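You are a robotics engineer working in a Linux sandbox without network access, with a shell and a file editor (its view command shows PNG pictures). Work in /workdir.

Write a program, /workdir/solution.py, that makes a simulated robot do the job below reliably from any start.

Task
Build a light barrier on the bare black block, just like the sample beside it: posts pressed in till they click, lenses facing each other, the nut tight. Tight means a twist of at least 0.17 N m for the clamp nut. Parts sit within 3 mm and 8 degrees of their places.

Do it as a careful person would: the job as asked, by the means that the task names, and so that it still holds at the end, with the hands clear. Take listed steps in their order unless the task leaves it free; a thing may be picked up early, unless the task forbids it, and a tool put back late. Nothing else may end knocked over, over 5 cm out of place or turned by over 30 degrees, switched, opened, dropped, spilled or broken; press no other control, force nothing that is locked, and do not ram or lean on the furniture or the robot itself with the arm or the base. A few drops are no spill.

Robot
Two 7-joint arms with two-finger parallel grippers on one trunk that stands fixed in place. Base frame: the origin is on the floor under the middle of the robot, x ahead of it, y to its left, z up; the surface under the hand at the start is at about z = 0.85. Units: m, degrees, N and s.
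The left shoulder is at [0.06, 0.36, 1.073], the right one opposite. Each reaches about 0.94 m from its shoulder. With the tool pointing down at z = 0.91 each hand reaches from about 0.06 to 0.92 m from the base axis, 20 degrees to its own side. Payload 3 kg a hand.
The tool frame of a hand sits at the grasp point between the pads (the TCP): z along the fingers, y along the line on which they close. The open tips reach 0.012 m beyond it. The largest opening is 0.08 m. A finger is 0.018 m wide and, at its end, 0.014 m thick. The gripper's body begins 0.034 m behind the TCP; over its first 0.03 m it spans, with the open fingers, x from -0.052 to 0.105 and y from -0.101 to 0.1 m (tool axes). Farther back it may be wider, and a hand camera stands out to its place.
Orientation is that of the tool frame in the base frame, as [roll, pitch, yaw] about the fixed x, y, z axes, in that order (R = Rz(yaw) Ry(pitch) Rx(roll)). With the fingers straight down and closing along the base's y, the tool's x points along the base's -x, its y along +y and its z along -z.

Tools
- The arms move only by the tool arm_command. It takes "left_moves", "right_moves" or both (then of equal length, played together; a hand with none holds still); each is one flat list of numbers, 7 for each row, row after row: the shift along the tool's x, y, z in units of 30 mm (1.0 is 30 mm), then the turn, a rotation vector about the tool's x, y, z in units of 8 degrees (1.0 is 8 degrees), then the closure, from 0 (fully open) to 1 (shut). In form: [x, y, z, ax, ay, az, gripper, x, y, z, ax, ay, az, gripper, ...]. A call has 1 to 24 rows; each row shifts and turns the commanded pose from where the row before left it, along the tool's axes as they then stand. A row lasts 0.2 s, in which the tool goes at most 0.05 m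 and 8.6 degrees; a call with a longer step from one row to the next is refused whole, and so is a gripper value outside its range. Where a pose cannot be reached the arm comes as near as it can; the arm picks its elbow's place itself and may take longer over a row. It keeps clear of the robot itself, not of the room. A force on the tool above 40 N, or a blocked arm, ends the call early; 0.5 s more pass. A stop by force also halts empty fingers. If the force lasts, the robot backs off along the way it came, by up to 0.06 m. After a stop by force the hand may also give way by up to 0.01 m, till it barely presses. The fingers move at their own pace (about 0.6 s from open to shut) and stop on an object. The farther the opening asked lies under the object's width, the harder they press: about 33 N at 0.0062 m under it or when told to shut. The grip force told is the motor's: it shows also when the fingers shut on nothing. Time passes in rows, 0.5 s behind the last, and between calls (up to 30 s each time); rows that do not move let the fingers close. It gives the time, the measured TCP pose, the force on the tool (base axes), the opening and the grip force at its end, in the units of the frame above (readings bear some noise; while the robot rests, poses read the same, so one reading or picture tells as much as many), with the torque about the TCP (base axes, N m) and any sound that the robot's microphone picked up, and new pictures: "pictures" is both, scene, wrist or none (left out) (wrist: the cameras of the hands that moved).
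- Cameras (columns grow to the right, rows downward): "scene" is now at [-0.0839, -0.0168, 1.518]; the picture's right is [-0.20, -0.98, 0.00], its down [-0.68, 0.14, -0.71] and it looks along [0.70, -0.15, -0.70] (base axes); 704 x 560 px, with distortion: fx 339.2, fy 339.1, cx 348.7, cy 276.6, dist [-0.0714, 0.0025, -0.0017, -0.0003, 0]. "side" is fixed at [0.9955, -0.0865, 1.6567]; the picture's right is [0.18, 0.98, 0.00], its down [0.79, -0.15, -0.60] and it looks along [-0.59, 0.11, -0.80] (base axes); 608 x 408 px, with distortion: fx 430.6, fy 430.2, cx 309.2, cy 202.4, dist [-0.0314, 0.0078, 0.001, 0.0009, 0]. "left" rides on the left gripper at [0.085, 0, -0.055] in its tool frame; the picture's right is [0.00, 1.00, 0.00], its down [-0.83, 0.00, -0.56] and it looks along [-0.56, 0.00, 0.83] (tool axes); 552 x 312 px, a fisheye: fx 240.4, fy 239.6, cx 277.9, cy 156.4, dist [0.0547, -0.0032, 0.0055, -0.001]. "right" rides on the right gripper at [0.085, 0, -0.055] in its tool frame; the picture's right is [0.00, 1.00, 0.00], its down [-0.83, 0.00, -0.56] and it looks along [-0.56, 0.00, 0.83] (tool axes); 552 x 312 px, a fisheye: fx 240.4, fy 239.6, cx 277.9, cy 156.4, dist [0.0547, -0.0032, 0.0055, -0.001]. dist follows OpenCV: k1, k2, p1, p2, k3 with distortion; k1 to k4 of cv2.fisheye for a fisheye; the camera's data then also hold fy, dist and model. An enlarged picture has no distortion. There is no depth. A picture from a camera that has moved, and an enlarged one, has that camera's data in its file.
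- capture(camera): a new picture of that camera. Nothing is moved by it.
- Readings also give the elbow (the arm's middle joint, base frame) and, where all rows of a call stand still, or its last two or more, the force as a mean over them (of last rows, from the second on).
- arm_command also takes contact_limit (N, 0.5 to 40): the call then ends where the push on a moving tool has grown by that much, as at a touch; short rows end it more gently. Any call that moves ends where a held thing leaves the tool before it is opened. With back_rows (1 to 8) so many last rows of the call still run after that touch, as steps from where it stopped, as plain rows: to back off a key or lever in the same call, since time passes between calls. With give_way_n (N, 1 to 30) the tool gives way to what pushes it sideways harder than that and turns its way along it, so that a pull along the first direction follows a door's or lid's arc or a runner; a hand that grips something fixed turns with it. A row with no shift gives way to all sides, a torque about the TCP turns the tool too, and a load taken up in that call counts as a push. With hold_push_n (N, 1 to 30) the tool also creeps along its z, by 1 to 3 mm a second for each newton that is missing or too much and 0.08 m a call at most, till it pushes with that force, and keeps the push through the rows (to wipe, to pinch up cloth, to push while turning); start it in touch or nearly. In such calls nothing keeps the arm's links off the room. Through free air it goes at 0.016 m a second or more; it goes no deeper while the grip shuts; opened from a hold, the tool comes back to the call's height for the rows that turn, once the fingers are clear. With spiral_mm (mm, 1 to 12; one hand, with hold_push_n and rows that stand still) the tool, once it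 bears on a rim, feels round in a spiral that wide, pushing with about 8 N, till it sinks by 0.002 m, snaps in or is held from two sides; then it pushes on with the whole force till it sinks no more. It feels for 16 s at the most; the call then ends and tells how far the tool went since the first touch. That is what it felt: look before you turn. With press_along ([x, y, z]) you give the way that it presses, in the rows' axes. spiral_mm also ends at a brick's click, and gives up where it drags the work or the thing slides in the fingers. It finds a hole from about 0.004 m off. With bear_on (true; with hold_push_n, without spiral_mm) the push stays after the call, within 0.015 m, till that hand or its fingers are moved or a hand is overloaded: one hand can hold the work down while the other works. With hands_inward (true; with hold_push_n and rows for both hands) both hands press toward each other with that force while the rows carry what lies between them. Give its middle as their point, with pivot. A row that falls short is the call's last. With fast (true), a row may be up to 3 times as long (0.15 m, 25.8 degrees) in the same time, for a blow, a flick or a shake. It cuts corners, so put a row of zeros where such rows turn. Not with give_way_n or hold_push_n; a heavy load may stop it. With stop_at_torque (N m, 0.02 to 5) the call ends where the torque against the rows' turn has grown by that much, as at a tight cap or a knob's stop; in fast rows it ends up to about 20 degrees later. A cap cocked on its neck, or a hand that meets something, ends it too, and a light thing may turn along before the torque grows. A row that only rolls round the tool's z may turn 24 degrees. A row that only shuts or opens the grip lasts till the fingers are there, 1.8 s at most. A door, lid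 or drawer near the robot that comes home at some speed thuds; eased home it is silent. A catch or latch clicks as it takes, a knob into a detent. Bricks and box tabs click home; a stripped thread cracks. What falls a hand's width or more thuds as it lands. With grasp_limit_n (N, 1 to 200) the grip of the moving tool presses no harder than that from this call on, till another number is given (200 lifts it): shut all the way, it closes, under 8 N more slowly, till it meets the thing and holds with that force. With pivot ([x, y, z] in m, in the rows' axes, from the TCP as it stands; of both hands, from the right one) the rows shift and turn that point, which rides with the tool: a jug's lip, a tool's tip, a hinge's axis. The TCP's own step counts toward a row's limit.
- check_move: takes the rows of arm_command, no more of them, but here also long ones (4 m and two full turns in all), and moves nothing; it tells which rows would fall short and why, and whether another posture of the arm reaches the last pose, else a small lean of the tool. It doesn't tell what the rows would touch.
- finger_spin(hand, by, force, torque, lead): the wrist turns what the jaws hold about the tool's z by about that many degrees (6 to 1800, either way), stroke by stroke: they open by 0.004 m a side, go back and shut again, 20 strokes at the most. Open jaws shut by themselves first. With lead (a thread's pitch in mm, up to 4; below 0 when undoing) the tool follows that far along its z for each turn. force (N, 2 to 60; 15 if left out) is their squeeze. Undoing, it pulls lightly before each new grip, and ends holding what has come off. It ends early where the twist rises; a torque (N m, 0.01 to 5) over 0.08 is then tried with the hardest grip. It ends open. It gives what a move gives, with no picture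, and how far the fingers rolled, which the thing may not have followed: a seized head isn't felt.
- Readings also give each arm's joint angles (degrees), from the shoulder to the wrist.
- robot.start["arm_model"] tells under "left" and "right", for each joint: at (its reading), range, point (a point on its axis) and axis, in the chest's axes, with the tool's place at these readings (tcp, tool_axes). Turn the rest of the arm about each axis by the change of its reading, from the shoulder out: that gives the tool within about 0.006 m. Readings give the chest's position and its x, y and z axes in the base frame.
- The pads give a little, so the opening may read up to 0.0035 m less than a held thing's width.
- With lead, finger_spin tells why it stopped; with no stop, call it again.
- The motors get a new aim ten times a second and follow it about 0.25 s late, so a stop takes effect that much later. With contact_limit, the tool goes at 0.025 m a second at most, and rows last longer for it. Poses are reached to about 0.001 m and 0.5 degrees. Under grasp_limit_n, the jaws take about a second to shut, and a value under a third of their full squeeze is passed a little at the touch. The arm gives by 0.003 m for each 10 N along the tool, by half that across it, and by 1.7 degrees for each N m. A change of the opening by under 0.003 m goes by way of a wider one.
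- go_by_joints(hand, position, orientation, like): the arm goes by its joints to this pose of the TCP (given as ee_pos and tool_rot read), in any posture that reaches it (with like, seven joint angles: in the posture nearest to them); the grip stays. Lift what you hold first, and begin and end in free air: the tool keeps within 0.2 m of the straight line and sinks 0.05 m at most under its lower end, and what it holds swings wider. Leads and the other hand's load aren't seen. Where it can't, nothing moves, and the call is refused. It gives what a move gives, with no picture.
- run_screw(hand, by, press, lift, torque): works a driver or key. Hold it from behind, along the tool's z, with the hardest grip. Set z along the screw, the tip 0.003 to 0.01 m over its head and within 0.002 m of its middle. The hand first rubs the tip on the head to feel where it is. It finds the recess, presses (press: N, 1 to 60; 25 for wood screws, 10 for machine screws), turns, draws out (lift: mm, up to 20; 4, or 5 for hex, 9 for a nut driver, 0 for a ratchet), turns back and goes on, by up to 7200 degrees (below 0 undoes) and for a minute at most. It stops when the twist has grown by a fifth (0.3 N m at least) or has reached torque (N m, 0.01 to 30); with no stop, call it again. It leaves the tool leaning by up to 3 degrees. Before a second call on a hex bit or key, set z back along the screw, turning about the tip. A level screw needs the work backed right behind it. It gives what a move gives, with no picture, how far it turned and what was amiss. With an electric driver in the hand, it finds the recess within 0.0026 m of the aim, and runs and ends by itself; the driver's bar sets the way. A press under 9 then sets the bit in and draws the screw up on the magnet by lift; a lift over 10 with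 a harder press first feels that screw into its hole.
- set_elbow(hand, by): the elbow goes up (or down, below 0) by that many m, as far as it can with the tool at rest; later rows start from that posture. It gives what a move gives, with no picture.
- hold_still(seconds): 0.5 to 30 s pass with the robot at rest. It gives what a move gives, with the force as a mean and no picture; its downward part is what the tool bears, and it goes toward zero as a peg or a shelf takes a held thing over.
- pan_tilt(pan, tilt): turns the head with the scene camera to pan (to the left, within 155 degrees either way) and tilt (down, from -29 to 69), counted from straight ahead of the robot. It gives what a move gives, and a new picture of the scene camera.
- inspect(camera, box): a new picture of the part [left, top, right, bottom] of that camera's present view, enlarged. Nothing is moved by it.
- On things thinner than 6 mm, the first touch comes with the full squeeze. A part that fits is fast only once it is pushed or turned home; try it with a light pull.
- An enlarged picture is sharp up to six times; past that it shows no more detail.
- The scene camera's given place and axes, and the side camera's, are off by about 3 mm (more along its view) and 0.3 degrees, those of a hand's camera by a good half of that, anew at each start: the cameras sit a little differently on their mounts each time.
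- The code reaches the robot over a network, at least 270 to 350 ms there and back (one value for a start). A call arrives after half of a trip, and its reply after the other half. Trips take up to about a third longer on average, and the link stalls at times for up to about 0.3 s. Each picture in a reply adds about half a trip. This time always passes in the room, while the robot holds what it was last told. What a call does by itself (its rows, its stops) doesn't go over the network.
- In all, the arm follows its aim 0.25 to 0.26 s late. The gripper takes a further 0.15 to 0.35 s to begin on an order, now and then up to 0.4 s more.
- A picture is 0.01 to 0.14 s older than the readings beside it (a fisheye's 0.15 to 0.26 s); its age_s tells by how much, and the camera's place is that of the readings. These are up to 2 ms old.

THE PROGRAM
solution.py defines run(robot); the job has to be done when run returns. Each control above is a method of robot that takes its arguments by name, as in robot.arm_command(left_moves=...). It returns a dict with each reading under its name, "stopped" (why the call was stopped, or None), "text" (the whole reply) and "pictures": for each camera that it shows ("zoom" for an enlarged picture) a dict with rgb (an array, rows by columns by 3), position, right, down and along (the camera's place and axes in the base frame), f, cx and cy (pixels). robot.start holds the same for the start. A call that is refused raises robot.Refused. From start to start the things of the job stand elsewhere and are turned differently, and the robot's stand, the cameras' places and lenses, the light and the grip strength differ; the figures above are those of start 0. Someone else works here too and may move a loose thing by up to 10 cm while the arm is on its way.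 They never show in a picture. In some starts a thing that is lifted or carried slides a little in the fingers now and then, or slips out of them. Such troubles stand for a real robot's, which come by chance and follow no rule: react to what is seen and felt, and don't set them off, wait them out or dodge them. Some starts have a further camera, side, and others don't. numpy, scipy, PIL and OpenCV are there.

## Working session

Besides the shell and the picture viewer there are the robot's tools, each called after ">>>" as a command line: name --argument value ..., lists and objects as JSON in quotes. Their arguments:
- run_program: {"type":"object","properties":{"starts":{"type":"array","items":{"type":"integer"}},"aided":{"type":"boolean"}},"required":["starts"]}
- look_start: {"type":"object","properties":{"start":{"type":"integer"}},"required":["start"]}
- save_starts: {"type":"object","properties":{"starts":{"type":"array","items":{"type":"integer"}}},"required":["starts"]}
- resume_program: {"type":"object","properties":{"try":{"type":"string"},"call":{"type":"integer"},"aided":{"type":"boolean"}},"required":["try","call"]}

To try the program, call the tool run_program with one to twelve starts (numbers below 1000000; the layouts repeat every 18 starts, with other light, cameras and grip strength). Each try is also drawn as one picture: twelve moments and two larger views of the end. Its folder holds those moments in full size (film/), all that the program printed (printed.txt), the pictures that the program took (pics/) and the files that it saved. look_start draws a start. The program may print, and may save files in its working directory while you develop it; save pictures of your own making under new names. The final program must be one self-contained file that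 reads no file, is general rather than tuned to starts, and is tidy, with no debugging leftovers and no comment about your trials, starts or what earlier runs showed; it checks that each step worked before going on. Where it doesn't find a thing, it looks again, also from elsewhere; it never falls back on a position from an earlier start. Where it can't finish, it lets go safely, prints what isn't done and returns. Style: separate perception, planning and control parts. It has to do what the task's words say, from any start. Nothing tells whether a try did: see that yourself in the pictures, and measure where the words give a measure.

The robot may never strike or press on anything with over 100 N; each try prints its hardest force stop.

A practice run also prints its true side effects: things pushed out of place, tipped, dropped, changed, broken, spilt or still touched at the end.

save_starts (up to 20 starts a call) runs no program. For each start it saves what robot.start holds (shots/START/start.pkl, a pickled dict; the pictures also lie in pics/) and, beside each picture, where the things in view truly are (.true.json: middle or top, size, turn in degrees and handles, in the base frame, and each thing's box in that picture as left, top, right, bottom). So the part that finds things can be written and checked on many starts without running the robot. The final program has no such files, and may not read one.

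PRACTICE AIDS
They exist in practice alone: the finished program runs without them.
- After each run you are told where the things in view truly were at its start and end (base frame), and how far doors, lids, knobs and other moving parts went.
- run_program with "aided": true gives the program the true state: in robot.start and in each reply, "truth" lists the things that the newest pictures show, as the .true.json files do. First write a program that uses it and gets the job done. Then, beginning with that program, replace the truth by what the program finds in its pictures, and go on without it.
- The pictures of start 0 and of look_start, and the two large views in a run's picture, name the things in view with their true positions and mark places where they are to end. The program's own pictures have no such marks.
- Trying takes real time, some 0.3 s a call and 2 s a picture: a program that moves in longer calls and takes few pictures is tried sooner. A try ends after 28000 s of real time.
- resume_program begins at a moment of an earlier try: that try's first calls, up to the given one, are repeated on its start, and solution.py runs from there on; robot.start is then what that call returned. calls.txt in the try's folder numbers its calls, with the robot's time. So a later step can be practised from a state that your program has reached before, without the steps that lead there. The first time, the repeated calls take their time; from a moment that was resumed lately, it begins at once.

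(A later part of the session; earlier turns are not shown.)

```bash
cd /workdir && sed -n 318,345p src/e_job.py; cat src/d_control.py; cat dev/wrap.py; cat dev/sub.py
```

```text
    def recheck(self, hand, part, source):
        """The pose of a part that the hand is about to take, if it has not been moved."""
        world = self.world
        if part not in world.loose:
            fit = fit_holder(self.look(hand, carry(world.holder, (0, 0, 10)), 60), world.holder)
            if fit.share < 0.25 or fit.share > 0.6 and apart(fit.pose, world.holder) > 4:
                raise Trouble('the post holder is not where it was')
            if fit.share > 0.6:
                source, world.holder = fit.pose @ inv(world.holder) @ source, fit.pose
        elif part is not POST:
            fit = fit_part([hand.look(part.middle(source), 45)], part, source)
            if fit.share < 0.35 or apart(fit.pose, source) > 4:
                raise Trouble(f'the {part.name} is not where it was')
            source = world.loose[part] = fit.pose
        return source

    def examine_load(self, hand):
        """Notes it if a coloured part has slid or swung in the fingers."""
        part, held = hand.load
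        if part is not POST:
            believed = hand.pose @ held
            picture = hand.look(part.middle(believed), 0.5 * norm(np.ptp(part.hull, axis=0)) + 12)
            fit = fit_held(picture, part, hand.pose, believed)
            if fit.share > 0.5 and (norm(part.middle(fit.pose) - part.middle(believed)) > 1.1
                                    or twist(fit.pose, believed) > 2):
                hand.load = part, inv(hand.pose) @ fit.pose



# ======================================================================================
# Control
# ======================================================================================

PUSH_DEPTH = 0.6    # how far a push of one newton leaves the commanded pose below the tool


@dataclass
class Ear:
    """What has been heard of the catches that hold the posts."""
    snapped: bool = False       # one has taken
    popped: np.ndarray = None   # where the tool was when one let go, unless it has taken again

    def listen(self, reply, tool):
        for sound in re.findall('snap|click|pop', str(reply.get('heard'))):
            self.snapped, self.popped = (False, tool) if sound == 'pop' else (True, None)


class Hand:
    """One arm with its gripper and its camera."""

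    def __init__(self, robot, side, ear):
        self.robot, self.side, self.ear = robot, side, ear
        self.camera = Camera(robot, side)
        self.read(robot.start)
        self.aim = self.pose        # the commanded pose, from which the rows count
        self.opening = OPEN         # the commanded opening
        self.load = None            # the part in the fingers and its pose in the tool's frame
        self.lost = None            # a part that has slipped out and the pose from which it fell
        self.camera.shift = (self.pose @ CAMERA_MOUNT - Camera.given_pose(self.camera.full_view))[:3, 3]

    def read(self, reply):
        self.pose = frame(*1000 * np.array(reply[f'{self.side}_ee_pos']), *reply[f'{self.side}_tool_rot'][::-1])
        self.width = 1000 * reply[f'{self.side}_grip_width']
        self.cramped = abs(reply[f'{self.side}_joint angles'][2]) > 75
        self.stop = reply.get('stopped') or ''
        self.hindered = any(words in reply.get('text', '') for words in ('leant on', 'was blocked', 'out of reach'))
        self.ear.listen(reply, self.pose)

    def rows(self, poses):
        """The argument of a call that takes the tool through these poses."""
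        rows = []
        for before, pose in zip([self.aim, *poses], poses):
            step = inv(before) @ pose
            turn = Rotation.from_matrix(step[:3, :3]).as_rotvec(degrees=True)
            rows += [*step[:3, 3] / 30, *turn / 8, 1 - self.opening / OPEN]
        return {f'{self.side}_moves': [round(float(value), 5) for value in rows]}

    def can_reach(self, corners):
        """Whether the arm can go through these poses, as the robot judges it."""
        poses = [self.aim]
        for corner in corners:
            poses += between(self.side, poses[-1], corner, 120, 35)
        return 'fall short' not in self.robot.check_move(**self.rows(poses[1:25]))['text']

    def follow(self, poses, **options):
        """Plays a row for each pose. Returns whether they all ran without a stop."""
        for first in range(0, len(poses), 24):
            start, stretch = self.pose, poses[first:first + 24]
            reply = self.robot.arm_command(**self.rows(stretch), **options)
            self.read(reply)
            halted = self.stop or apart(stretch[-1], self.pose) > 8 or twist(stretch[-1], self.pose) > 4
            self.aim = self.pose if halted else stretch[-1]
            if 'hold_push_n' in options and not self.stop:
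                self.aim = raised(self.pose, -PUSH_DEPTH * max(reply[f'{self.side}_ft_force'][2], 0))
            fell_here = 'left the tool' in self.stop
            if self.load and (fell_here or self.width < 4):
                part, held = self.load
                self.load, self.lost = None, (part, (self.pose if fell_here else start) @ held)
                raise Trouble(f'the {part.name} slipped out of the fingers')
            if halted:
                return False
        return True

    def travel(self, goal, obstacles):
        """Goes to a pose over and clear of the obstacles."""
        if apart(self.aim, goal) < 1 and twist(self.aim, goal) < 1:
            return
        for askew in (0.9, 4):
            corners = plan_route(self.side, self.aim, goal, obstacles, max(self.width, self.opening), self.load)
            if self.follow(through(self.side, corners, 25 if self.load else 40, 8)[1:-1]):
                if twist(self.aim, self.pose) < askew:
                    return
                self.aim = self.pose    # a press can leave the commanded pose a little turned
            if self.stop or self.hindered:
                break
        raise Trouble(f'the {self.side} hand did not get to where it should')

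    def unfold(self):
        """Goes by the joints, high over the table, into the posture from which the work begins."""
        goal = ready_pose(self.side)
        with contextlib.suppress(self.robot.Refused):   # then the work begins from where the hand is
            self.read(self.robot.go_by_joints(
                hand=self.side, position=(goal[:3, 3] / 1000).tolist(),
                orientation=Rotation.from_matrix(goal[:3, :3]).as_euler('xyz', degrees=True).tolist(),
                like=[float(angle) for angle in easy_posture(self.side, goal)]))
            self.aim = self.pose if self.stop else goal

    def feel_to(self, goal):
        """Goes straight to a pose, feeling its way. Returns whether it got there without a touch."""
        return self.follow(between(self.side, self.aim, goal, 5), contact_limit=8)

    def settle(self, goal, tolerance):
        """Works off the error that friction leaves in the joints."""
        for _ in range(5):
            miss = goal[:3, 3] - self.pose[:3, 3]
            askew = twist(goal, self.pose) > 0.6
            if norm(miss * [1, 1, 0.5]) < tolerance and not askew:
                return
            aim = frame(*miss) @ self.aim
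            if askew:
                aim[:3, :3] = goal[:3, :3] @ self.pose[:3, :3].T @ aim[:3, :3]
            self.follow(between(self.side, self.aim, aim, 5))

    def shut(self, force=200):
        self.opening = 0
        self.follow([self.aim], grasp_limit_n=force)

    def release(self, room=FINGER_ROOM):
        self.opening, self.load = min(self.width + room, OPEN), None
        self.follow([self.aim])

    def withdraw(self):
        """Draws the open fingers off a part."""
        self.follow(between(self.side, self.aim, backed_off(self.aim, 35), 15))

    def press(self, force, spiral=None, shift=None):
        """Presses straight down, on request feeling round for a hole or moving sideways."""
        options = {'spiral_mm': spiral} if spiral else {}
        still = [self.aim] * (5 if spiral else 10)
        poses = still if shift is None else between(self.side, self.aim, frame(*shift) @ self.aim, 3.5)
        self.follow(poses, hold_push_n=force, press_along=[float(-up) for up in self.aim[2, :3]], **options)

    def roll(self, angle, step, **options):
        """Turns clockwise about the fingers."""
        angles = np.linspace(0, angle, int(np.ceil(abs(angle) / step)) + 1)[1:]
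        self.follow([self.aim @ frame(yaw=angle) for angle in angles], **options)

    def twist_against(self, torque, angle, step):
        """Turns clockwise by up to `angle`. Returns whether it met the torque."""
        self.roll(angle, step, stop_at_torque=torque)
        return 'torque' in self.stop

    def look(self, point, radius):
        return self.camera.close_up(carry(inv(self.pose @ CAMERA_MOUNT), point), radius)

    def bodies(self):
        """The corners of what hides things from the hand's camera: the fingers and their load."""
        bodies = [carry(self.pose, corners_of(box)) for box in hand_boxes(self.width)[:4]]
        if self.load and self.load[0] is not POST:
            bodies.append(carry(self.pose @ self.load[1], corners_of(self.load[0].box)))
        return bodies


# ---------------- dev only ----------------
import pickle, time, traceback
np.set_printoptions(precision=1, suppress=True, linewidth=200)
LOG, TEXT, REPLAY = [], [], False
TNAME = {AMPLIFIER: 'fibre amplifier', STRAP: 'clamp strap', NUT: 'clamp nut', SENDER: 'sender head', RECEIVER: 'receiver head', POST: 'acrylic post'}
class Rec:
    def __init__(s, robot):
        s._r = robot; s.start = robot.start; s.Refused = robot.Refused; s.truth = []; s.t = 0
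        s._keep('start', {}, robot.start)
    def _keep(s, name, kw, r):
        s.t = r.get('t', s.t)
        if r.get('pictures'): s.truth = r.get('truth') or []
        if REPLAY: return
        c = dict(r); c['pictures'] = {}
        for k, v in (r.get('pictures') or {}).items():
            v = dict(v); v['sum'] = int(v.pop('rgb').sum()); c['pictures'][k] = v
        LOG.append((name, kw, c))
    def __getattr__(s, name):
        f = getattr(s._r, name)
        def g(**kw):
            r = f(**kw); s._keep(name, kw, r); s.n += 1
            extra = [l[:110] for l in r['text'].split('\n') if 'heard' in l]
            if name != 'inspect' and (r.get('stopped') or extra):
                o = {k: v for k, v in kw.items() if 'moves' not in k and k != 'press_along'}
                say('   ', o, (r.get('stopped') or '')[:150], extra)
            return r
        return g
    n = 0
R = None
def say(*a): TEXT.append(f'{R.t:6.1f} #{R.n} ' + ' '.join(map(str, a)))
def terr(name, pose, mid, per=360):
    c = carry(pose, mid); ts = [t for t in R.truth if t['name'] == name and 'centre' in t]
    if not ts: return '?'
    t = min(ts, key=lambda t: norm(np.array(t['centre']) * 1e3 - c))
    return f"{c - np.array(t['centre']) * 1e3} {wrap(yaw_of(pose) - t.get('yaw', 0), per):.1f}" + (f" tilt {t['tilt']}" if t.get('tilt') else '')
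def perr(part, pose):
    return terr(TNAME[part], pose, part.box.mean(0), 15 if part is NUT else 180 if part is POST else 360)
def hook(owner, name, after):
    get = (lambda: owner[name]) if isinstance(owner, dict) else (lambda: getattr(owner, name))
    try: f = get()
    except (KeyError, AttributeError): return
    def g(*a, **k):
        try: r = f(*a, **k)
        except Trouble as e:
            if not getattr(e, 'said', 0): say('TROUBLE', name, e); e.said = 1
            raise
        m = after(r, *a, **k)
        if m: say(name, m)
        return r
    owner.__setitem__(name, g) if isinstance(owner, dict) else setattr(owner, name, g)
G = globals()
def berr(w): return terr('barrier block', w.block, [0, 0, 34])
def lean_of(T): return np.degrees(np.arcsin(np.clip(T[:3, 2] @ frame(yaw=heading_of(T))[:3, 0], -1, 1)))
QUIET = [0]
def quiet(owner, name):
    f = owner[name] if isinstance(owner, dict) else getattr(owner, name)
    def g(*a, **k):
        QUIET[0] += 1
        try: return f(*a, **k)
        finally: QUIET[0] -= 1
    owner.__setitem__(name, g) if isinstance(owner, dict) else setattr(owner, name, g)
for n in ('locate_part', 'locate_block', 'read_sample'): quiet(G, n)
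quiet(Scout, 'note_neighbours')
_plan_step = plan_step
def plan_step(part, sources, seat, world, side_costs):
    if SIMDROPS.get('drag', 0) > 0 and part is POST and POST in world.loose and tilt_of(sources[0]) > 60:
        move = Move(part, sources[0], seat, world, side_costs); ways = list(move.ways_out())
        move.ways_out = lambda: [w for w in ways if norm(w[0]) > 25]
        drag = move.drag()
        if drag:
            SIMDROPS['drag'] -= 1
            return drag
    return _plan_step(part, sources, seat, world, side_costs)
hook(G, 'fit_camera_mount', lambda r, *a, **k: f'{np.round(r.values[:6] * [1, 1, 1, 10, 10, 10], 1)} {r.share:.2f}')
for n in ('fit_block', 'locate_block'):
    hook(G, n, lambda r, *a, **k: not QUIET[0] and f"{r.values} {r.share:.2f} n{r.matched} err {terr('barrier block', r.pose, [0, 0, 34])}")
hook(G, 'fit_holder', lambda r, *a, **k: f"{r.share:.2f} n{r.matched} err {terr('post holder', r.pose, [0, 0, 10], 180)}")
hook(G, 'fit_part', lambda r, p, part, *a, **k: not QUIET[0] and f'{part.colour} {r.values} {r.share:.2f} err {perr(part, r.pose)}')
hook(G, 'fit_held', lambda r, p, part, *a, **k: f'{part.colour} {r.values} {r.share:.2f} err {perr(part, r.pose)}')
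hook(G, 'locate_part', lambda r, s, part: f'{part.colour} n{len(s)} {r.share:.2f} tilt {tilt_of(r.pose):.0f}')
hook(G, 'locate_post', lambda r, p, near, reach, *a: f'near {near} reach {reach} score {r[1]:.0f} tilt {tilt_of(r[0]):.0f} at {POST.middle(r[0])} err {perr(POST, r[0])}')
hook(G, 'plan_step', lambda r, part, src, seat, *a, **k: r and f'{part.name} {r.side} cost {r.cost:.1f} lean {lean_of(r.source @ r.grasp.in_part):.0f} tilt {180 - tilt_of(r.target @ r.grasp.in_part):.0f} at {r.grasp.in_part[:3, 3]} {"" if r.final else "DRAG " + str((r.target - r.source)[:2, 3]) + str(part.middle(r.source)) if r.dragged else "RELAY"}')
hook(Scout, 'survey', lambda r, s, *a: ' '.join(f'{p.colour}{P[:2, 3]}' for p, P in s.world.loose.items()))
hook(Scout, 'find_base', lambda r, s, name, *a: f'{name} {r[:2, 3]} {yaw_of(r):.0f}')
for n in ('search_block', 'search_holder'): hook(G, n, lambda r, *a, **k: not QUIET[0] and f'{r[0][:2, 3]} {yaw_of(r[0]):.0f} {r[1]:.2f}')
hook(Scout, 'take_stock', lambda r, s: f'shift {s.scene.shift} bare {len(s.world.bare_table)} block {berr(s.world)} {s.calibrated}')
hook(Scout, 'examine_sample', lambda r, s: terr('sample barrier', s.world.sample, [0, 0, 50]) + str([p.colour for p, _ in s.world.design]))
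hook(Scout, 'examine_part', lambda r, s, part: f'{part.colour} face {face_of(r)} tilt {tilt_of(r):.0f} err {perr(part, r)}')
hook(Scout, 'examine_post', lambda r, s: f'face {face_of(r)} tilt {tilt_of(r):.0f} err {perr(POST, r)}')
hook(Scout, 'height_above', lambda r, s, h, part, seat: f'{part.colour} {r:.1f} err {perr(part, s.world.block @ seat)}')
hook(Scout, 'examine_load', lambda r, s, h, *a, **k: h.load and f'w{h.width:.1f} true-off {perr(h.load[0], h.pose @ h.load[1])}')
for n in ('examine_holder', 'examine_block', 'calibrate', 'view', 'recheck'): hook(Scout, n, lambda *a, **k: None)
for n in ('drag', 'pick', 'insert', 'set_down', 'tighten_nut', 'run_nut_down', 'mount', 'secure_post'): hook(Builder, n, lambda *a, **k: 'done')
hook(Hand, 'can_reach', lambda r, *a, **k: not r and 'NO')
hook(Hand, 'press', lambda r, h, *a, **k: f'{a} snap {h.ear.snapped} z {(h.pose @ h.load[1])[2, 3] - TABLE if h.load else 0:.1f}')
hook(Hand, 'settle', lambda r, h, g, *a, **k: (apart(g, h.pose) > 1 or twist(g, h.pose) > 0.8) and f'left {h.pose[:3, 3] - g[:3, 3]} {twist(g, h.pose):.1f}')
hook(Hand, 'twist_against', lambda r, h, t, a, st: f'{t} -> {r:d} wind {wind_of(h.side, h.pose):.0f} w{h.width:.1f} nut {[(t["centre"][2], t["yaw"]) for t in R.truth if t["name"] == "clamp nut"]}')
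_build = Builder.build
def dev_build(s):
    try: _build(s)
    except Exception:
        say(traceback.format_exc()); raise
Builder.build = dev_build
SIMDROPS = {}
_travel = Hand.travel
def sim_travel(h, goal, obstacles):
    part = h.load and h.load[0]
    if part and SIMDROPS.get(part, 0) > 0 and apart(h.aim, goal) > 60:
        SIMDROPS[part] -= 1
        corners = plan_route(h.side, h.aim, goal, obstacles, max(h.width, h.opening), h.load)
        poses = through(h.side, corners, 25, 8)[1:-1]
        n = int(SIMRNG.uniform(0.0, 0.7) * len(poses)) + 1
        h.follow(poses[:n])
        lost = (part, h.pose @ h.load[1]); h.load = None; h.opening = min(h.width + 14, OPEN)
        h.follow(poses[n:n + 2] or [h.aim]); h.lost = lost
        say('SIMDROP', part.name, lost[1][:3, 3])
        raise Trouble(f'the {part.name} slipped out of the fingers')
    return _travel(h, goal, obstacles)
Hand.travel = sim_travel
SIMRNG = None
def sim_plan(robot):
    global SIMRNG
    SIMRNG = np.random.default_rng(int(robot.start['pictures']['scene']['rgb'].sum()) % 100000)
    SIMDROPS.update(SIMWANTED)
SIMWANTED = {}
_mount = Builder.mount
def sim_mount(s, part, seat):
    if SIMWANTED.get('stop') is part: raise Hopeless('stop')
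    if part in SIMWANTED.get('skip', ()): return
    return _mount(s, part, seat)
_press_home = Builder.press_home
def sim_press_home(s, hand, part, seat, spiral):
    home = _press_home(s, hand, part, seat, spiral)
    if home and part in HEADS and SIMDROPS.get('pop', 0) > 0:
        SIMDROPS['pop'] -= 1
        for d in (2, 3, 4, 4, 6, 6):
            if s.ear.popped is None:
                hand.follow([raised(hand.pose, 1)]); hand.press(3, d)
    return home
Builder.press_home = sim_press_home
for n in ('run_nut_down', 'tighten_nut'):
    setattr(Builder, n, lambda s, f=getattr(Builder, n): None if NUT in SIMWANTED.get('skip', ()) else f(s))
Builder.mount = sim_mount
_run = run
_print = print
def print(*a): say('PRINT', *a); _print(*a)
def run(robot):
    global R
    sim_plan(robot); R = Rec(robot)
    try: _run(R)
    except Exception:
        say(traceback.format_exc()); _print(traceback.format_exc()[-600:])
    _print('t', R.t, 'calls', R.n)
    if not REPLAY:
        pickle.dump(LOG, open('rec.pkl', 'wb')); open('log.txt', 'w').write('\n'.join(TEXT) + '\n')
def sub(f,a,b,n=1):
    f='/workdir/src/'+f if '/' not in f else f
    s=open(f).read(); assert s.count(a)>=1,(f,a); assert n==0 or s.count(a)==n,(f,a,s.count(a)); open(f,'w').write(s.replace(a,b))
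def cut(f,a,b,new):
    """replace from the start of a up to the start of b"""
    f='/workdir/src/'+f if '/' not in f else f
    s=open(f).read(); assert s.count(a)==1,(f,a,s.count(a)); i=s.index(a); j=s.index(b,i+1); open(f,'w').write(s[:i]+new+s[j:])
```

```bash
cd /workdir && cat src/a_kit.py
```

```text
"""Builds the light barrier on the bare block after the sample beside it.

The file has five parts: the drawing of the kit, perception, planning, control and the job.
Lengths are in mm and angles in degrees; only the calls to the robot use metres.
"""
import contextlib
import copy
import functools
import itertools
import re
from dataclasses import dataclass, field, replace

import cv2
import numpy as np
from numpy.linalg import inv, norm
from scipy.ndimage import map_coordinates
from scipy.spatial.transform import Rotation


class Trouble(Exception):
    """A step did not work."""


class Hopeless(Exception):
    """A step did not work, and there is no sense in trying it again."""


class NoView(Trouble):
    """A hand cannot get to where it would see a place."""


# ======================================================================================
# Geometry and the drawing of the kit
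# ======================================================================================

def frame(x=0.0, y=0.0, z=0.0, yaw=0.0, pitch=0.0, roll=0.0):
    """A pose as a 4 x 4 matrix."""
    pose = np.eye(4)
    if yaw or pitch or roll:
        pose[:3, :3] = Rotation.from_euler('xyz', [roll, pitch, yaw], degrees=True).as_matrix()
    pose[:3, 3] = x, y, z
    return pose


def frames(places, rotations):
    """Many poses at once."""
    poses = np.tile(np.eye(4), (len(places), 1, 1))
    poses[:, :3, :3], poses[:, :3, 3] = rotations.as_matrix(), places
    return poses


def carry(pose, points):
    """Points given in the frame `pose`, as seen from outside it."""
    return np.asarray(points, float) @ pose[:3, :3].T + pose[:3, 3]


def unit(vector):
    return vector / norm(vector)


def wrap(angle, period=360.0):
    return (angle + period / 2) % period - period / 2


def yaw_of(pose):
    return np.degrees(np.arctan2(pose[1, 0], pose[0, 0]))


def apart(one, other):
    """The distance between the origins of two poses."""
    return norm(one[:3, 3] - other[:3, 3])


def tilt_of(pose):
    """How far a pose's z is from straight up."""
    return np.degrees(np.arccos(np.clip(pose[2, 2], -1, 1)))


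def twist(one, other):
    """The angle between two poses."""
    return np.degrees(Rotation.from_matrix(one[:3, :3].T @ other[:3, :3]).magnitude())


def nearest(pose, others):
    """Of several poses, the one that is turned most like this one."""
    return min(others, key=lambda other: twist(pose, other))


def raised(pose, height):
    return frame(z=height) @ pose


def around(point, radius):
    """The square of the table round a point, as the ranges of x and y."""
    return tuple((at - radius, at + radius) for at in point[:2])


def grid(xs, ys, zs):
    return np.array(list(itertools.product(xs, ys, zs)), float)


def column(x, y, top, length, width, bottom=0.0):
    """An upright box, as its (low, high) corners."""
    return np.array([(x - length / 2, y - width / 2, bottom), (x + length / 2, y + width / 2, top)])


def corners_of(box):
    return grid(*zip(*box))


def edges_of(box):
    return np.array([(one, other) for one, other in itertools.combinations(corners_of(box), 2)
                     if (one != other).sum() == 1])


def bevelled(size, bevel):
    """The corners of a bevelled box that stands on its origin."""
    signs = grid((-1, 1), (-1, 1), (-1, 1))
    half = np.array(size) / 2
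    faces = [signs * (half - np.array(bevel) * (np.arange(3) != axis)) for axis in range(3)]
    return np.concatenate(faces) + [0, 0, half[2]]


def ring(x, y, z, radius, count=24):
    angles = np.linspace(0, 2 * np.pi, count, endpoint=False)
    return np.stack([x + radius * np.cos(angles), y + radius * np.sin(angles), np.full(count, z)], 1)


TABLE = 850.0

# The six ways to lay a box down. The first is upright, the last upside down.
FACES = (frame(), frame(roll=90), frame(roll=-90), frame(pitch=90), frame(pitch=-90), frame(roll=180))


def face_of(pose):
    """The number of the face that is most nearly underneath."""
    return int(np.argmax([face[2, :3] @ pose[2, :3] for face in FACES]))


@dataclass(frozen=True, eq=False)
class Part:
    """A loose part. Its origin is the middle of its underside."""
    name: str
    colour: str
    corners: np.ndarray     # of its body
    period: float           # its outline repeats after this turn
    core: tuple             # the point that the pads should have between them
    nose: np.ndarray        # the corners of a lens, a gland, a hub or a tenon
    marks: tuple = ()       # (pose, radius) of round spots that stand out from a face; z points out of it

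    def hull(self):
        return np.concatenate([self.corners, self.nose])

    def coloured(self):
        """The corners of what has its colour. Of the noses, only the nut's hub has."""
        return self.hull if self.colour == 'brass' else self.corners

    def box(self):
        return np.array([self.hull.min(0), self.hull.max(0)])

    def centre(self):
        """The middle of its body."""
        return (self.corners.min(0) + self.corners.max(0)) / 2

    def middle(self, pose):
        return carry(pose, self.centre)

    def resting(self, pose):
        """This pose, moved up or down till the part touches the table."""
        return raised(pose, TABLE - carry(pose, self.hull)[:, 2].min())

    def laid(self, turn, spot=(0, 0), yaw=0):
        """The pose of the part, turned by `turn` and then by `yaw`, on a spot of the table."""
        return self.resting(frame(*spot[:2], 0, yaw) @ turn @ frame(*-self.centre))

    def levelled(self, pose):
        """The nearest pose in which the part lies flat on the table."""
        face = FACES[face_of(pose)]
        turn = pose @ inv(face)
        yaw = np.degrees(np.arctan2(turn[1, 0] - turn[0, 1], turn[0, 0] + turn[1, 1]))
        return self.laid(face, self.middle(pose), yaw)

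    def settled(self, pose):
        """A measured pose, made exact if the part lies flat on the table or on the block."""
        if self.period < 90:    # it is round, so let its y be level
            pose = pose @ frame(yaw=np.degrees(np.arctan2(pose[2, 1], pose[2, 0])))
        flats = [raised(self.levelled(pose), level) for level in (0, BLOCK[1, 2])]
        return next((flat for flat in flats if twist(flat, pose) < 6 and apart(flat, pose) < 3), pose)

    def look_alikes(self, pose):
        """The poses in which its body has the same outline."""
        turns = range(0, 360, self.period) if self.period >= 90 else (0,)
        return [pose @ frame(*self.centre, yaw=turn, roll=flip) @ frame(*-self.centre)
                for flip in (0, 180) for turn in turns]


def head(name, colour):
    return Part(name, colour, bevelled((16, 16, 20), (0.6, 0.6, 0.7)), 90, (0, 0, 12),
                corners_of(column(11.5, 0, 18, 7, 8, 10)), ((frame(8, 0, 14, pitch=90), 4), (frame(roll=180), 4)))


AMPLIFIER = Part('amplifier', 'yellow', bevelled((40, 27, 18), (1, 1, 1)), 180, (0, 0, 9),
                 corners_of(column(-24.5, 0, 13, 9, 8, 5)),
                 ((frame(-15.5, 8.5, 18), 1.7), (frame(-20, 0, 9, pitch=-90), 4)))
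STRAP = Part('clamp strap', 'green', bevelled((63, 18, 9), (1.5, 1.5, 0)), 180, (0, 0, 4.5),
             np.zeros((0, 3)), ((frame(22.5, 0, 9), 4), (frame(22.5, 0, 0, roll=180), 4)))
NUT = Part('clamp nut', 'brass', np.concatenate([ring(0, 0, 5.8, 12), ring(0, 0, 14.9, 12)]), 15, (0, 0, 9),
           ring(0, 0, 0, 7.2), ((frame(z=15), 3.4), (frame(roll=180), 3.4)))
POST = Part('post', 'clear', corners_of(column(0, 0, 52, 12, 16)), 180, (0, 0, 30),
            corners_of(column(0, 0, 61, 8, 8, 52)))
HEADS = SENDER, RECEIVER = head('sender head', 'red'), head('receiver head', 'blue')
COLOURED_PARTS = (AMPLIFIER, STRAP, NUT, SENDER, RECEIVER)

WORK_AREA = ((190, 960), (-370, 430))
KIT_REACH = 400             # how far from the block a loose part may lie
BLOCK = column(0, 0, 28, 130, 80)
POCKET, STUD, PIN = (-20, -18), (17, -18), (43, -18)
SOCKETS = ((-40, 22), (40, 22))
COLLAR_TOP = 46
RIMS = ((*POCKET, 34, 45.9, 32.85), (*SOCKETS[0], 37, 18.5, 22.5), (*SOCKETS[1], 37, 18.5, 22.5))
BLOCK_FITTINGS = [column(*shape, 28) for shape in (
    *RIMS, (*STUD, COLLAR_TOP, 12, 12), (*PIN, COLLAR_TOP, 12, 12), (*STUD, 68, 6, 6), (*PIN, 57, 6, 6))]
HOLDER = column(0, 0, 8, 90, 44)
HOLDER_SEATS = (frame(-24, 0, 8), frame(24, 0, 8))
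HOLDER_RIMS = [(*seat[:2, 3], 20, 20, 24) for seat in HOLDER_SEATS]
HOLDER_FITTINGS = [column(*rim, 8) for rim in HOLDER_RIMS]

# Where the parts belong, in the block's frame. A lens points along its head's x.
AMPLIFIER_SEAT = frame(*POCKET, 28)
STRAP_SEAT = frame(20.5, -18, COLLAR_TOP)
NUT_SEAT = frame(*STUD, 55)
POST_SEATS = tuple(frame(*socket, 28) for socket in SOCKETS)
HEAD_SEATS = (frame(*SOCKETS[0], 80), frame(*SOCKETS[1], 80, yaw=180))

# The parts and their seats in the order of building. The sample tells which way round the amplifier and the heads go.
DESIGN = ((AMPLIFIER, AMPLIFIER_SEAT), (STRAP, STRAP_SEAT), (NUT, NUT_SEAT),
          *zip((POST, POST), POST_SEATS), *zip(HEADS, HEAD_SEATS))

# How far each part sinks from where it begins to engage. The nut then still has its thread before it.
ENTRY = {AMPLIFIER: 6, STRAP: 22, NUT: 7, POST: 9, SENDER: 9, RECEIVER: 9}
THREAD_LENGTH = 6
NUT_WIDTH = 23.6
NUT_GRIP = 18               # the tool's height above the nut's seat at which the fingertips pass over the pin
POST_WIDTH = 16
POST_GRIP = 47              # the tool's height above a post's seat at which the palm stays clear of the heads
```

```bash
cd /workdir && grep -n "^def \|^class " src/b_see.py src/c_plan.py; grep -n "def fit_held" -A32 src/b_see.py; sed -n '/^class World/,/^def /p' src/c_plan.py; cat dev/t_held2.py
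```

```text
src/b_see.py:18:def table_colour(rgb):
src/b_see.py:30:class Picture:
src/b_see.py:97:class Camera:
src/b_see.py:141:def sample(layer, pixels):
src/b_see.py:145:def disc(diameter):
src/b_see.py:151:def along_polygon(corners, spacing, shortest=0.0):
src/b_see.py:164:def silhouette(corners, spacing=1.5):
src/b_see.py:174:def rectangle(x, y, z, length, width):
src/b_see.py:178:def joined(outlines):
src/b_see.py:182:def block_outline(_seen):
src/b_see.py:188:def plate_outline(_seen):
src/b_see.py:194:def holder_outline(seen):
src/b_see.py:203:def find_edges(picture, colour, points, directions, span):
src/b_see.py:226:class Fit:
src/b_see.py:233:def fit_outline(pictures, colour, outline, seen_as, leeway, spans, hints=None):
src/b_see.py:276:def fit_pose(pictures, colour, outline, guess, pivot, leeway, spans):
src/b_see.py:289:def fit_block(pictures, guess, spans=(4, 2.5, 1.2, 0.7)):
src/b_see.py:293:def fit_holder(picture, guess):
src/b_see.py:298:def fit_part(pictures, part, guess, leeway=SLIDING, spans=(2.5, 1.2, 0.7)):
src/b_see.py:304:def fit_held(picture, part, tool, guess):
src/b_see.py:312:def fit_camera_mount(pictures, blocks):
src/b_see.py:328:def search_pattern(picture, groups, area, avoid):
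src/b_see.py:357:def area_scale(picture, area):
src/b_see.py:361:def top_points(part, seat):
src/b_see.py:366:def search_block(picture, area, avoid=(), mounted=()):
src/b_see.py:386:def locate_block(picture, area, avoid, mounted):
src/b_see.py:397:def search_sample(picture, area, avoid=()):
src/b_see.py:401:def read_heads(picture, sample_pose):
src/b_see.py:411:def read_sample(picture, rough):
src/b_see.py:429:def search_holder(picture, area, avoid=()):
src/b_see.py:442:def table_spots(picture, mask, step):
src/b_see.py:449:def find_bare_table(picture, movable):
src/b_see.py:461:def find_controller(picture):
src/b_see.py:476:def find_cables(picture, known):
src/b_see.py:488:def on_block(point, block, inset=0):
src/b_see.py:492:def level_at(picture, pixel, blocks):
src/b_see.py:498:def match_blob(picture, part, extents, level):
src/b_see.py:513:class Sighting:
src/b_see.py:519:def find_part(picture, part, near, reach, blocks, taken, ruled_out):
src/b_see.py:548:def climb(score, poses, shift, turn, hops=(), brood=40):
src/b_see.py:563:def pixels_for(picture, poses, points):
src/b_see.py:569:def triangulate(sightings, part):
src/b_see.py:579:def locate_part(sightings, part):
src/b_see.py:601:def mark_evidence(picture, part, pose, radius):
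src/b_see.py:615:def support_evidence(part, pose):
src/b_see.py:621:def turn_by_marks(pictures, part, poses):
src/b_see.py:630:def orient_part(pictures, part, pose):
src/b_see.py:646:def hide_other_lines(picture, near, solids, slabs):
src/b_see.py:655:def faint_lines(picture):
src/b_see.py:669:def edge_score(pictures, lines, near, blur, edges, spacing):
src/b_see.py:696:def locate_post(pictures, near, reach, count=40000):
src/c_plan.py:24:def tool_pose(x, y, z, heading, lean=0.0):
src/c_plan.py:29:def parking_pose(side):
src/c_plan.py:33:def ready_pose(side):
src/c_plan.py:37:def easy_posture(side, tool):
src/c_plan.py:42:def backed_off(tool, distance):
src/c_plan.py:47:def heading_of(tool):
src/c_plan.py:51:def bearing(side, point):
src/c_plan.py:55:def wind_of(side, tool):
src/c_plan.py:60:def heading_at(side, point, wind):
src/c_plan.py:64:def wrist_of(side, tool):
src/c_plan.py:74:def bend_of(wrist, tool):
src/c_plan.py:82:def strain(side, tool):
src/c_plan.py:95:def hand_boxes(opening, stroke=0):
src/c_plan.py:108:def headroom(pose, boxes):
src/c_plan.py:113:def clears_table(tool, boxes):
src/c_plan.py:117:def gaps(points, pose, boxes):
src/c_plan.py:127:def awkwardness(side, tool, width, obstacles, margin, stroke=FINGER_ROOM):
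src/c_plan.py:153:def surface(box, spacing=5.0):
src/c_plan.py:165:class World:
src/c_plan.py:228:def between(side, start, end, step=40.0, turn=8.0):
src/c_plan.py:245:def through(side, corners, step, turn):
src/c_plan.py:254:def plan_route(side, start, goal, obstacles, opening, load=None):
src/c_plan.py:280:def viewpoints(side, point, heading, height, obstacles):
src/c_plan.py:299:def best_view(side, views):
src/c_plan.py:306:def plan_look(side, point, heading, height, obstacles):
src/c_plan.py:312:def plan_fresh_look(side, now, point, height, obstacles, pictures):
src/c_plan.py:325:def search_places(world, middle):
src/c_plan.py:334:def quarters(area):
src/c_plan.py:351:class Grasp:
src/c_plan.py:360:def grasps_of(part, face):
src/c_plan.py:384:def seating_grasps(part, face):
src/c_plan.py:392:def from_table(part, face, grasps):
src/c_plan.py:399:class Transfer:
src/c_plan.py:409:def cheapest(transfers):
src/c_plan.py:413:def varied(holds, count=10):
src/c_plan.py:423:def alike(part, pose):
src/c_plan.py:429:def canted(part, seat, angle):
src/c_plan.py:435:def sits_in(part, pose, seat, play):
src/c_plan.py:442:def free_spots(world, obstacles, near, count):
src/c_plan.py:453:def toppled(part, turn):
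src/c_plan.py:466:def tumbles(part, face, grasp):
src/c_plan.py:480:class Move:
src/c_plan.py:627:def plan_step(part, sources, seat, world, side_costs):
src/c_plan.py:643:def plan_put_down(side, tool, load, width, world):
src/c_plan.py:657:def easiest_grip(name, grips, width, stroke, obstacles, side_costs):
src/c_plan.py:666:def plan_post_grip(seat, world, side_costs):
src/c_plan.py:675:def plan_nut_grip(stroke, world, side_costs):
304:def fit_held(picture, part, tool, guess):
305-    """Fits the pose of a part in the fingers, where it can only slide and swing."""
306-    outline = silhouette(part.coloured)
307-    fits = [fit_pose([picture], part.colour, outline, tool @ frame(pitch=swing) @ inv(tool) @ guess,
308-                     tool, BETWEEN_PADS, (5, 3, 1.5, 0.7)) for swing in (0, -15, 15, -30, 30)]
309-    return max(fits, key=lambda fit: fit.share + 0.08 * (fit is fits[0]))
310-
311-
312-def fit_camera_mount(pictures, blocks):
313-    """How a hand's camera really sits, from views of the block and the pose that each alone gives it.
314-
315-    The fit's pose is the correction, in the camera's frame.
316-    """
317-    def seen_as(values, picture):
318-        return inv(picture.camera @ frame(*values[:6])) @ blocks[0] @ frame(*values[6:8], yaw=values[8])
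319-
320-    fit = fit_outline(pictures, 'light', block_outline, seen_as,
321-                      (1.5, 1.5, 1.5, 0.15, 0.15, 0.15, 8, 8, 3), (8, 2, 1, 0.7), blocks)
322-    fit.pose = frame(*fit.values[:6])
323-    return fit
324-
325-
326-# ---- Searching the table for the block, the sample and the holder -----------------------
327-
328-def search_pattern(picture, groups, area, avoid):
329-    """The pose on the table, within `area`, at which the picture fits a pattern best, and its score.
330-
331-    Each group is (layer, points): the layer should be 1 at these points of the thing. The score
332-    is the geometric mean over the groups. Poses near the points in `avoid` are left out.
333-    """
334-    step, border = 3.0, 30
335-    xs, ys = (np.arange(low - border * step, high + border * step, step) for low, high in area)
336-    plane = np.stack([*np.meshgrid(xs, ys, indexing='ij'), np.zeros((len(xs), len(ys)))], -1)
class World:
    """What is known of the things on the table."""
    block: np.ndarray = None
    sample: np.ndarray = None
    holder: np.ndarray = None
    design: tuple = DESIGN                                      # the sample's parts and their seats
    mounted: list = field(default_factory=list)                 # those of them that are on the block
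    loose: dict = field(default_factory=dict)                   # part: its pose; a post only if out of the holder
    stocked: list = field(default_factory=lambda: list(HOLDER_SEATS))
    clutter: np.ndarray = field(default_factory=NOWHERE.copy)   # points on other things
    bare_table: np.ndarray = field(default_factory=NOWHERE.copy)
    mishaps: list = field(default_factory=list)                 # poses of the tool at which a step failed

    def placed(self, but=None):
        """Every part that is not in a hand, with its pose, but for the one at the pose `but`."""
        parts = list(self.loose.items())
        for base, seats in ((self.block, self.mounted), (self.sample, self.design),
                            (self.holder, [(POST, seat) for seat in self.stocked])):
            parts += [(part, base @ seat) for part, seat in seats if base is not None]
        return [(part, pose) for part, pose in parts if but is None or apart(pose, but) > 2]

    def bases(self):
        """The pose, the body, the fittings and the points of the block, the sample and the holder."""
        shapes = [(BLOCK, BLOCK_FITTINGS, BLOCK_POINTS)] * 2 + [(HOLDER, HOLDER_FITTINGS, HOLDER_POINTS)]
        return [(pose, *shape) for pose, shape in zip((self.block, self.sample, self.holder), shapes)
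                if pose is not None]

    def obstacles(self, but=None):
        return np.concatenate([self.clutter, *(carry(pose, points) for pose, *_, points in self.bases()),
                               *(carry(pose, PART_POINTS[part]) for part, pose in self.placed(but))])

    def controller(self):
        """Points on top of the controller."""
        return self.clutter[self.clutter[:, 2] > TABLE + 120]

    def table_points(self):
        """Points that are sure to be over the table."""
        return np.concatenate([self.bare_table, *(carry(pose, points) for pose, *_, points in self.bases())])

    def solids(self, but):
        """The corners of the parts, the fittings, the sample, and the controller with its plugs."""
        solids = [carry(pose, corners_of(box)) for pose, _, fittings, _ in self.bases() for box in fittings]
        solids += [carry(pose, part.hull) for part, pose in self.placed(but)]
        solids.append(carry(self.sample, corners_of(BLOCK + [[-2, -2, 0], [2, 2, 0]])))
        surround = np.concatenate([ring(0, 0, 0, 25, 8), ring(0, 0, -95, 65, 8), ring(0, 0, -130, 65, 8)])
        return solids + [(self.controller()[:, None] + surround).reshape(-1, 3)] * bool(len(self.controller()))

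    def opaque_parts(self, but=None):
        return [carry(pose, part.hull) for part, pose in self.placed(but) if part is not POST]

    def rivals(self, part):
        """The corners of the other parts that have about the colour of this loose one."""
        return [carry(pose, other.hull) for other, pose in self.placed(self.loose.get(part))
                if other is part or {other, part} == {AMPLIFIER, NUT}]

    def take(self, part, pose):
        """Notes that the part at this pose is now in a hand."""
        if self.loose.pop(part, None) is None:
            self.stocked = [seat for seat in self.stocked if apart(self.holder @ seat, pose) > 10]


# ---- Routes and views ----------------------------------------------------------------------

def between(side, start, end, step=40.0, turn=8.0):
from t_held import *
for d in cases():
    part=PNAME[d['part']]
    if not d['truth']: continue
    p=picture(d); o=silhouette(part.coloured); tool=d['tool']
    fits=[fit_pose([p],part.colour,o,tool@frame(pitch=s)@inv(tool)@d['guess'],tool,BETWEEN_PADS,(5,3,1.5,0.7)) for s in (0,-15,15,-30,30)]
    t=min(d['truth'],key=lambda t:norm(np.array(t['centre'])*1e3-part.middle(d['guess'])))
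    b=max(fits[1:],key=lambda f:f.share)
    if b.share>fits[0].share or abs(t['tilt']-tilt_of(d['guess']))>2.5 or twist(fits[0].pose,d['guess'])>2:
        print(d['run'],d['call'],part.colour,f"true {t['tilt']} guess {tilt_of(d['guess']):.0f} | fit0 {fits[0].share:.2f} {tilt_of(fits[0].pose):.0f} | best {b.share:.2f} {tilt_of(b.pose):.0f}")
```

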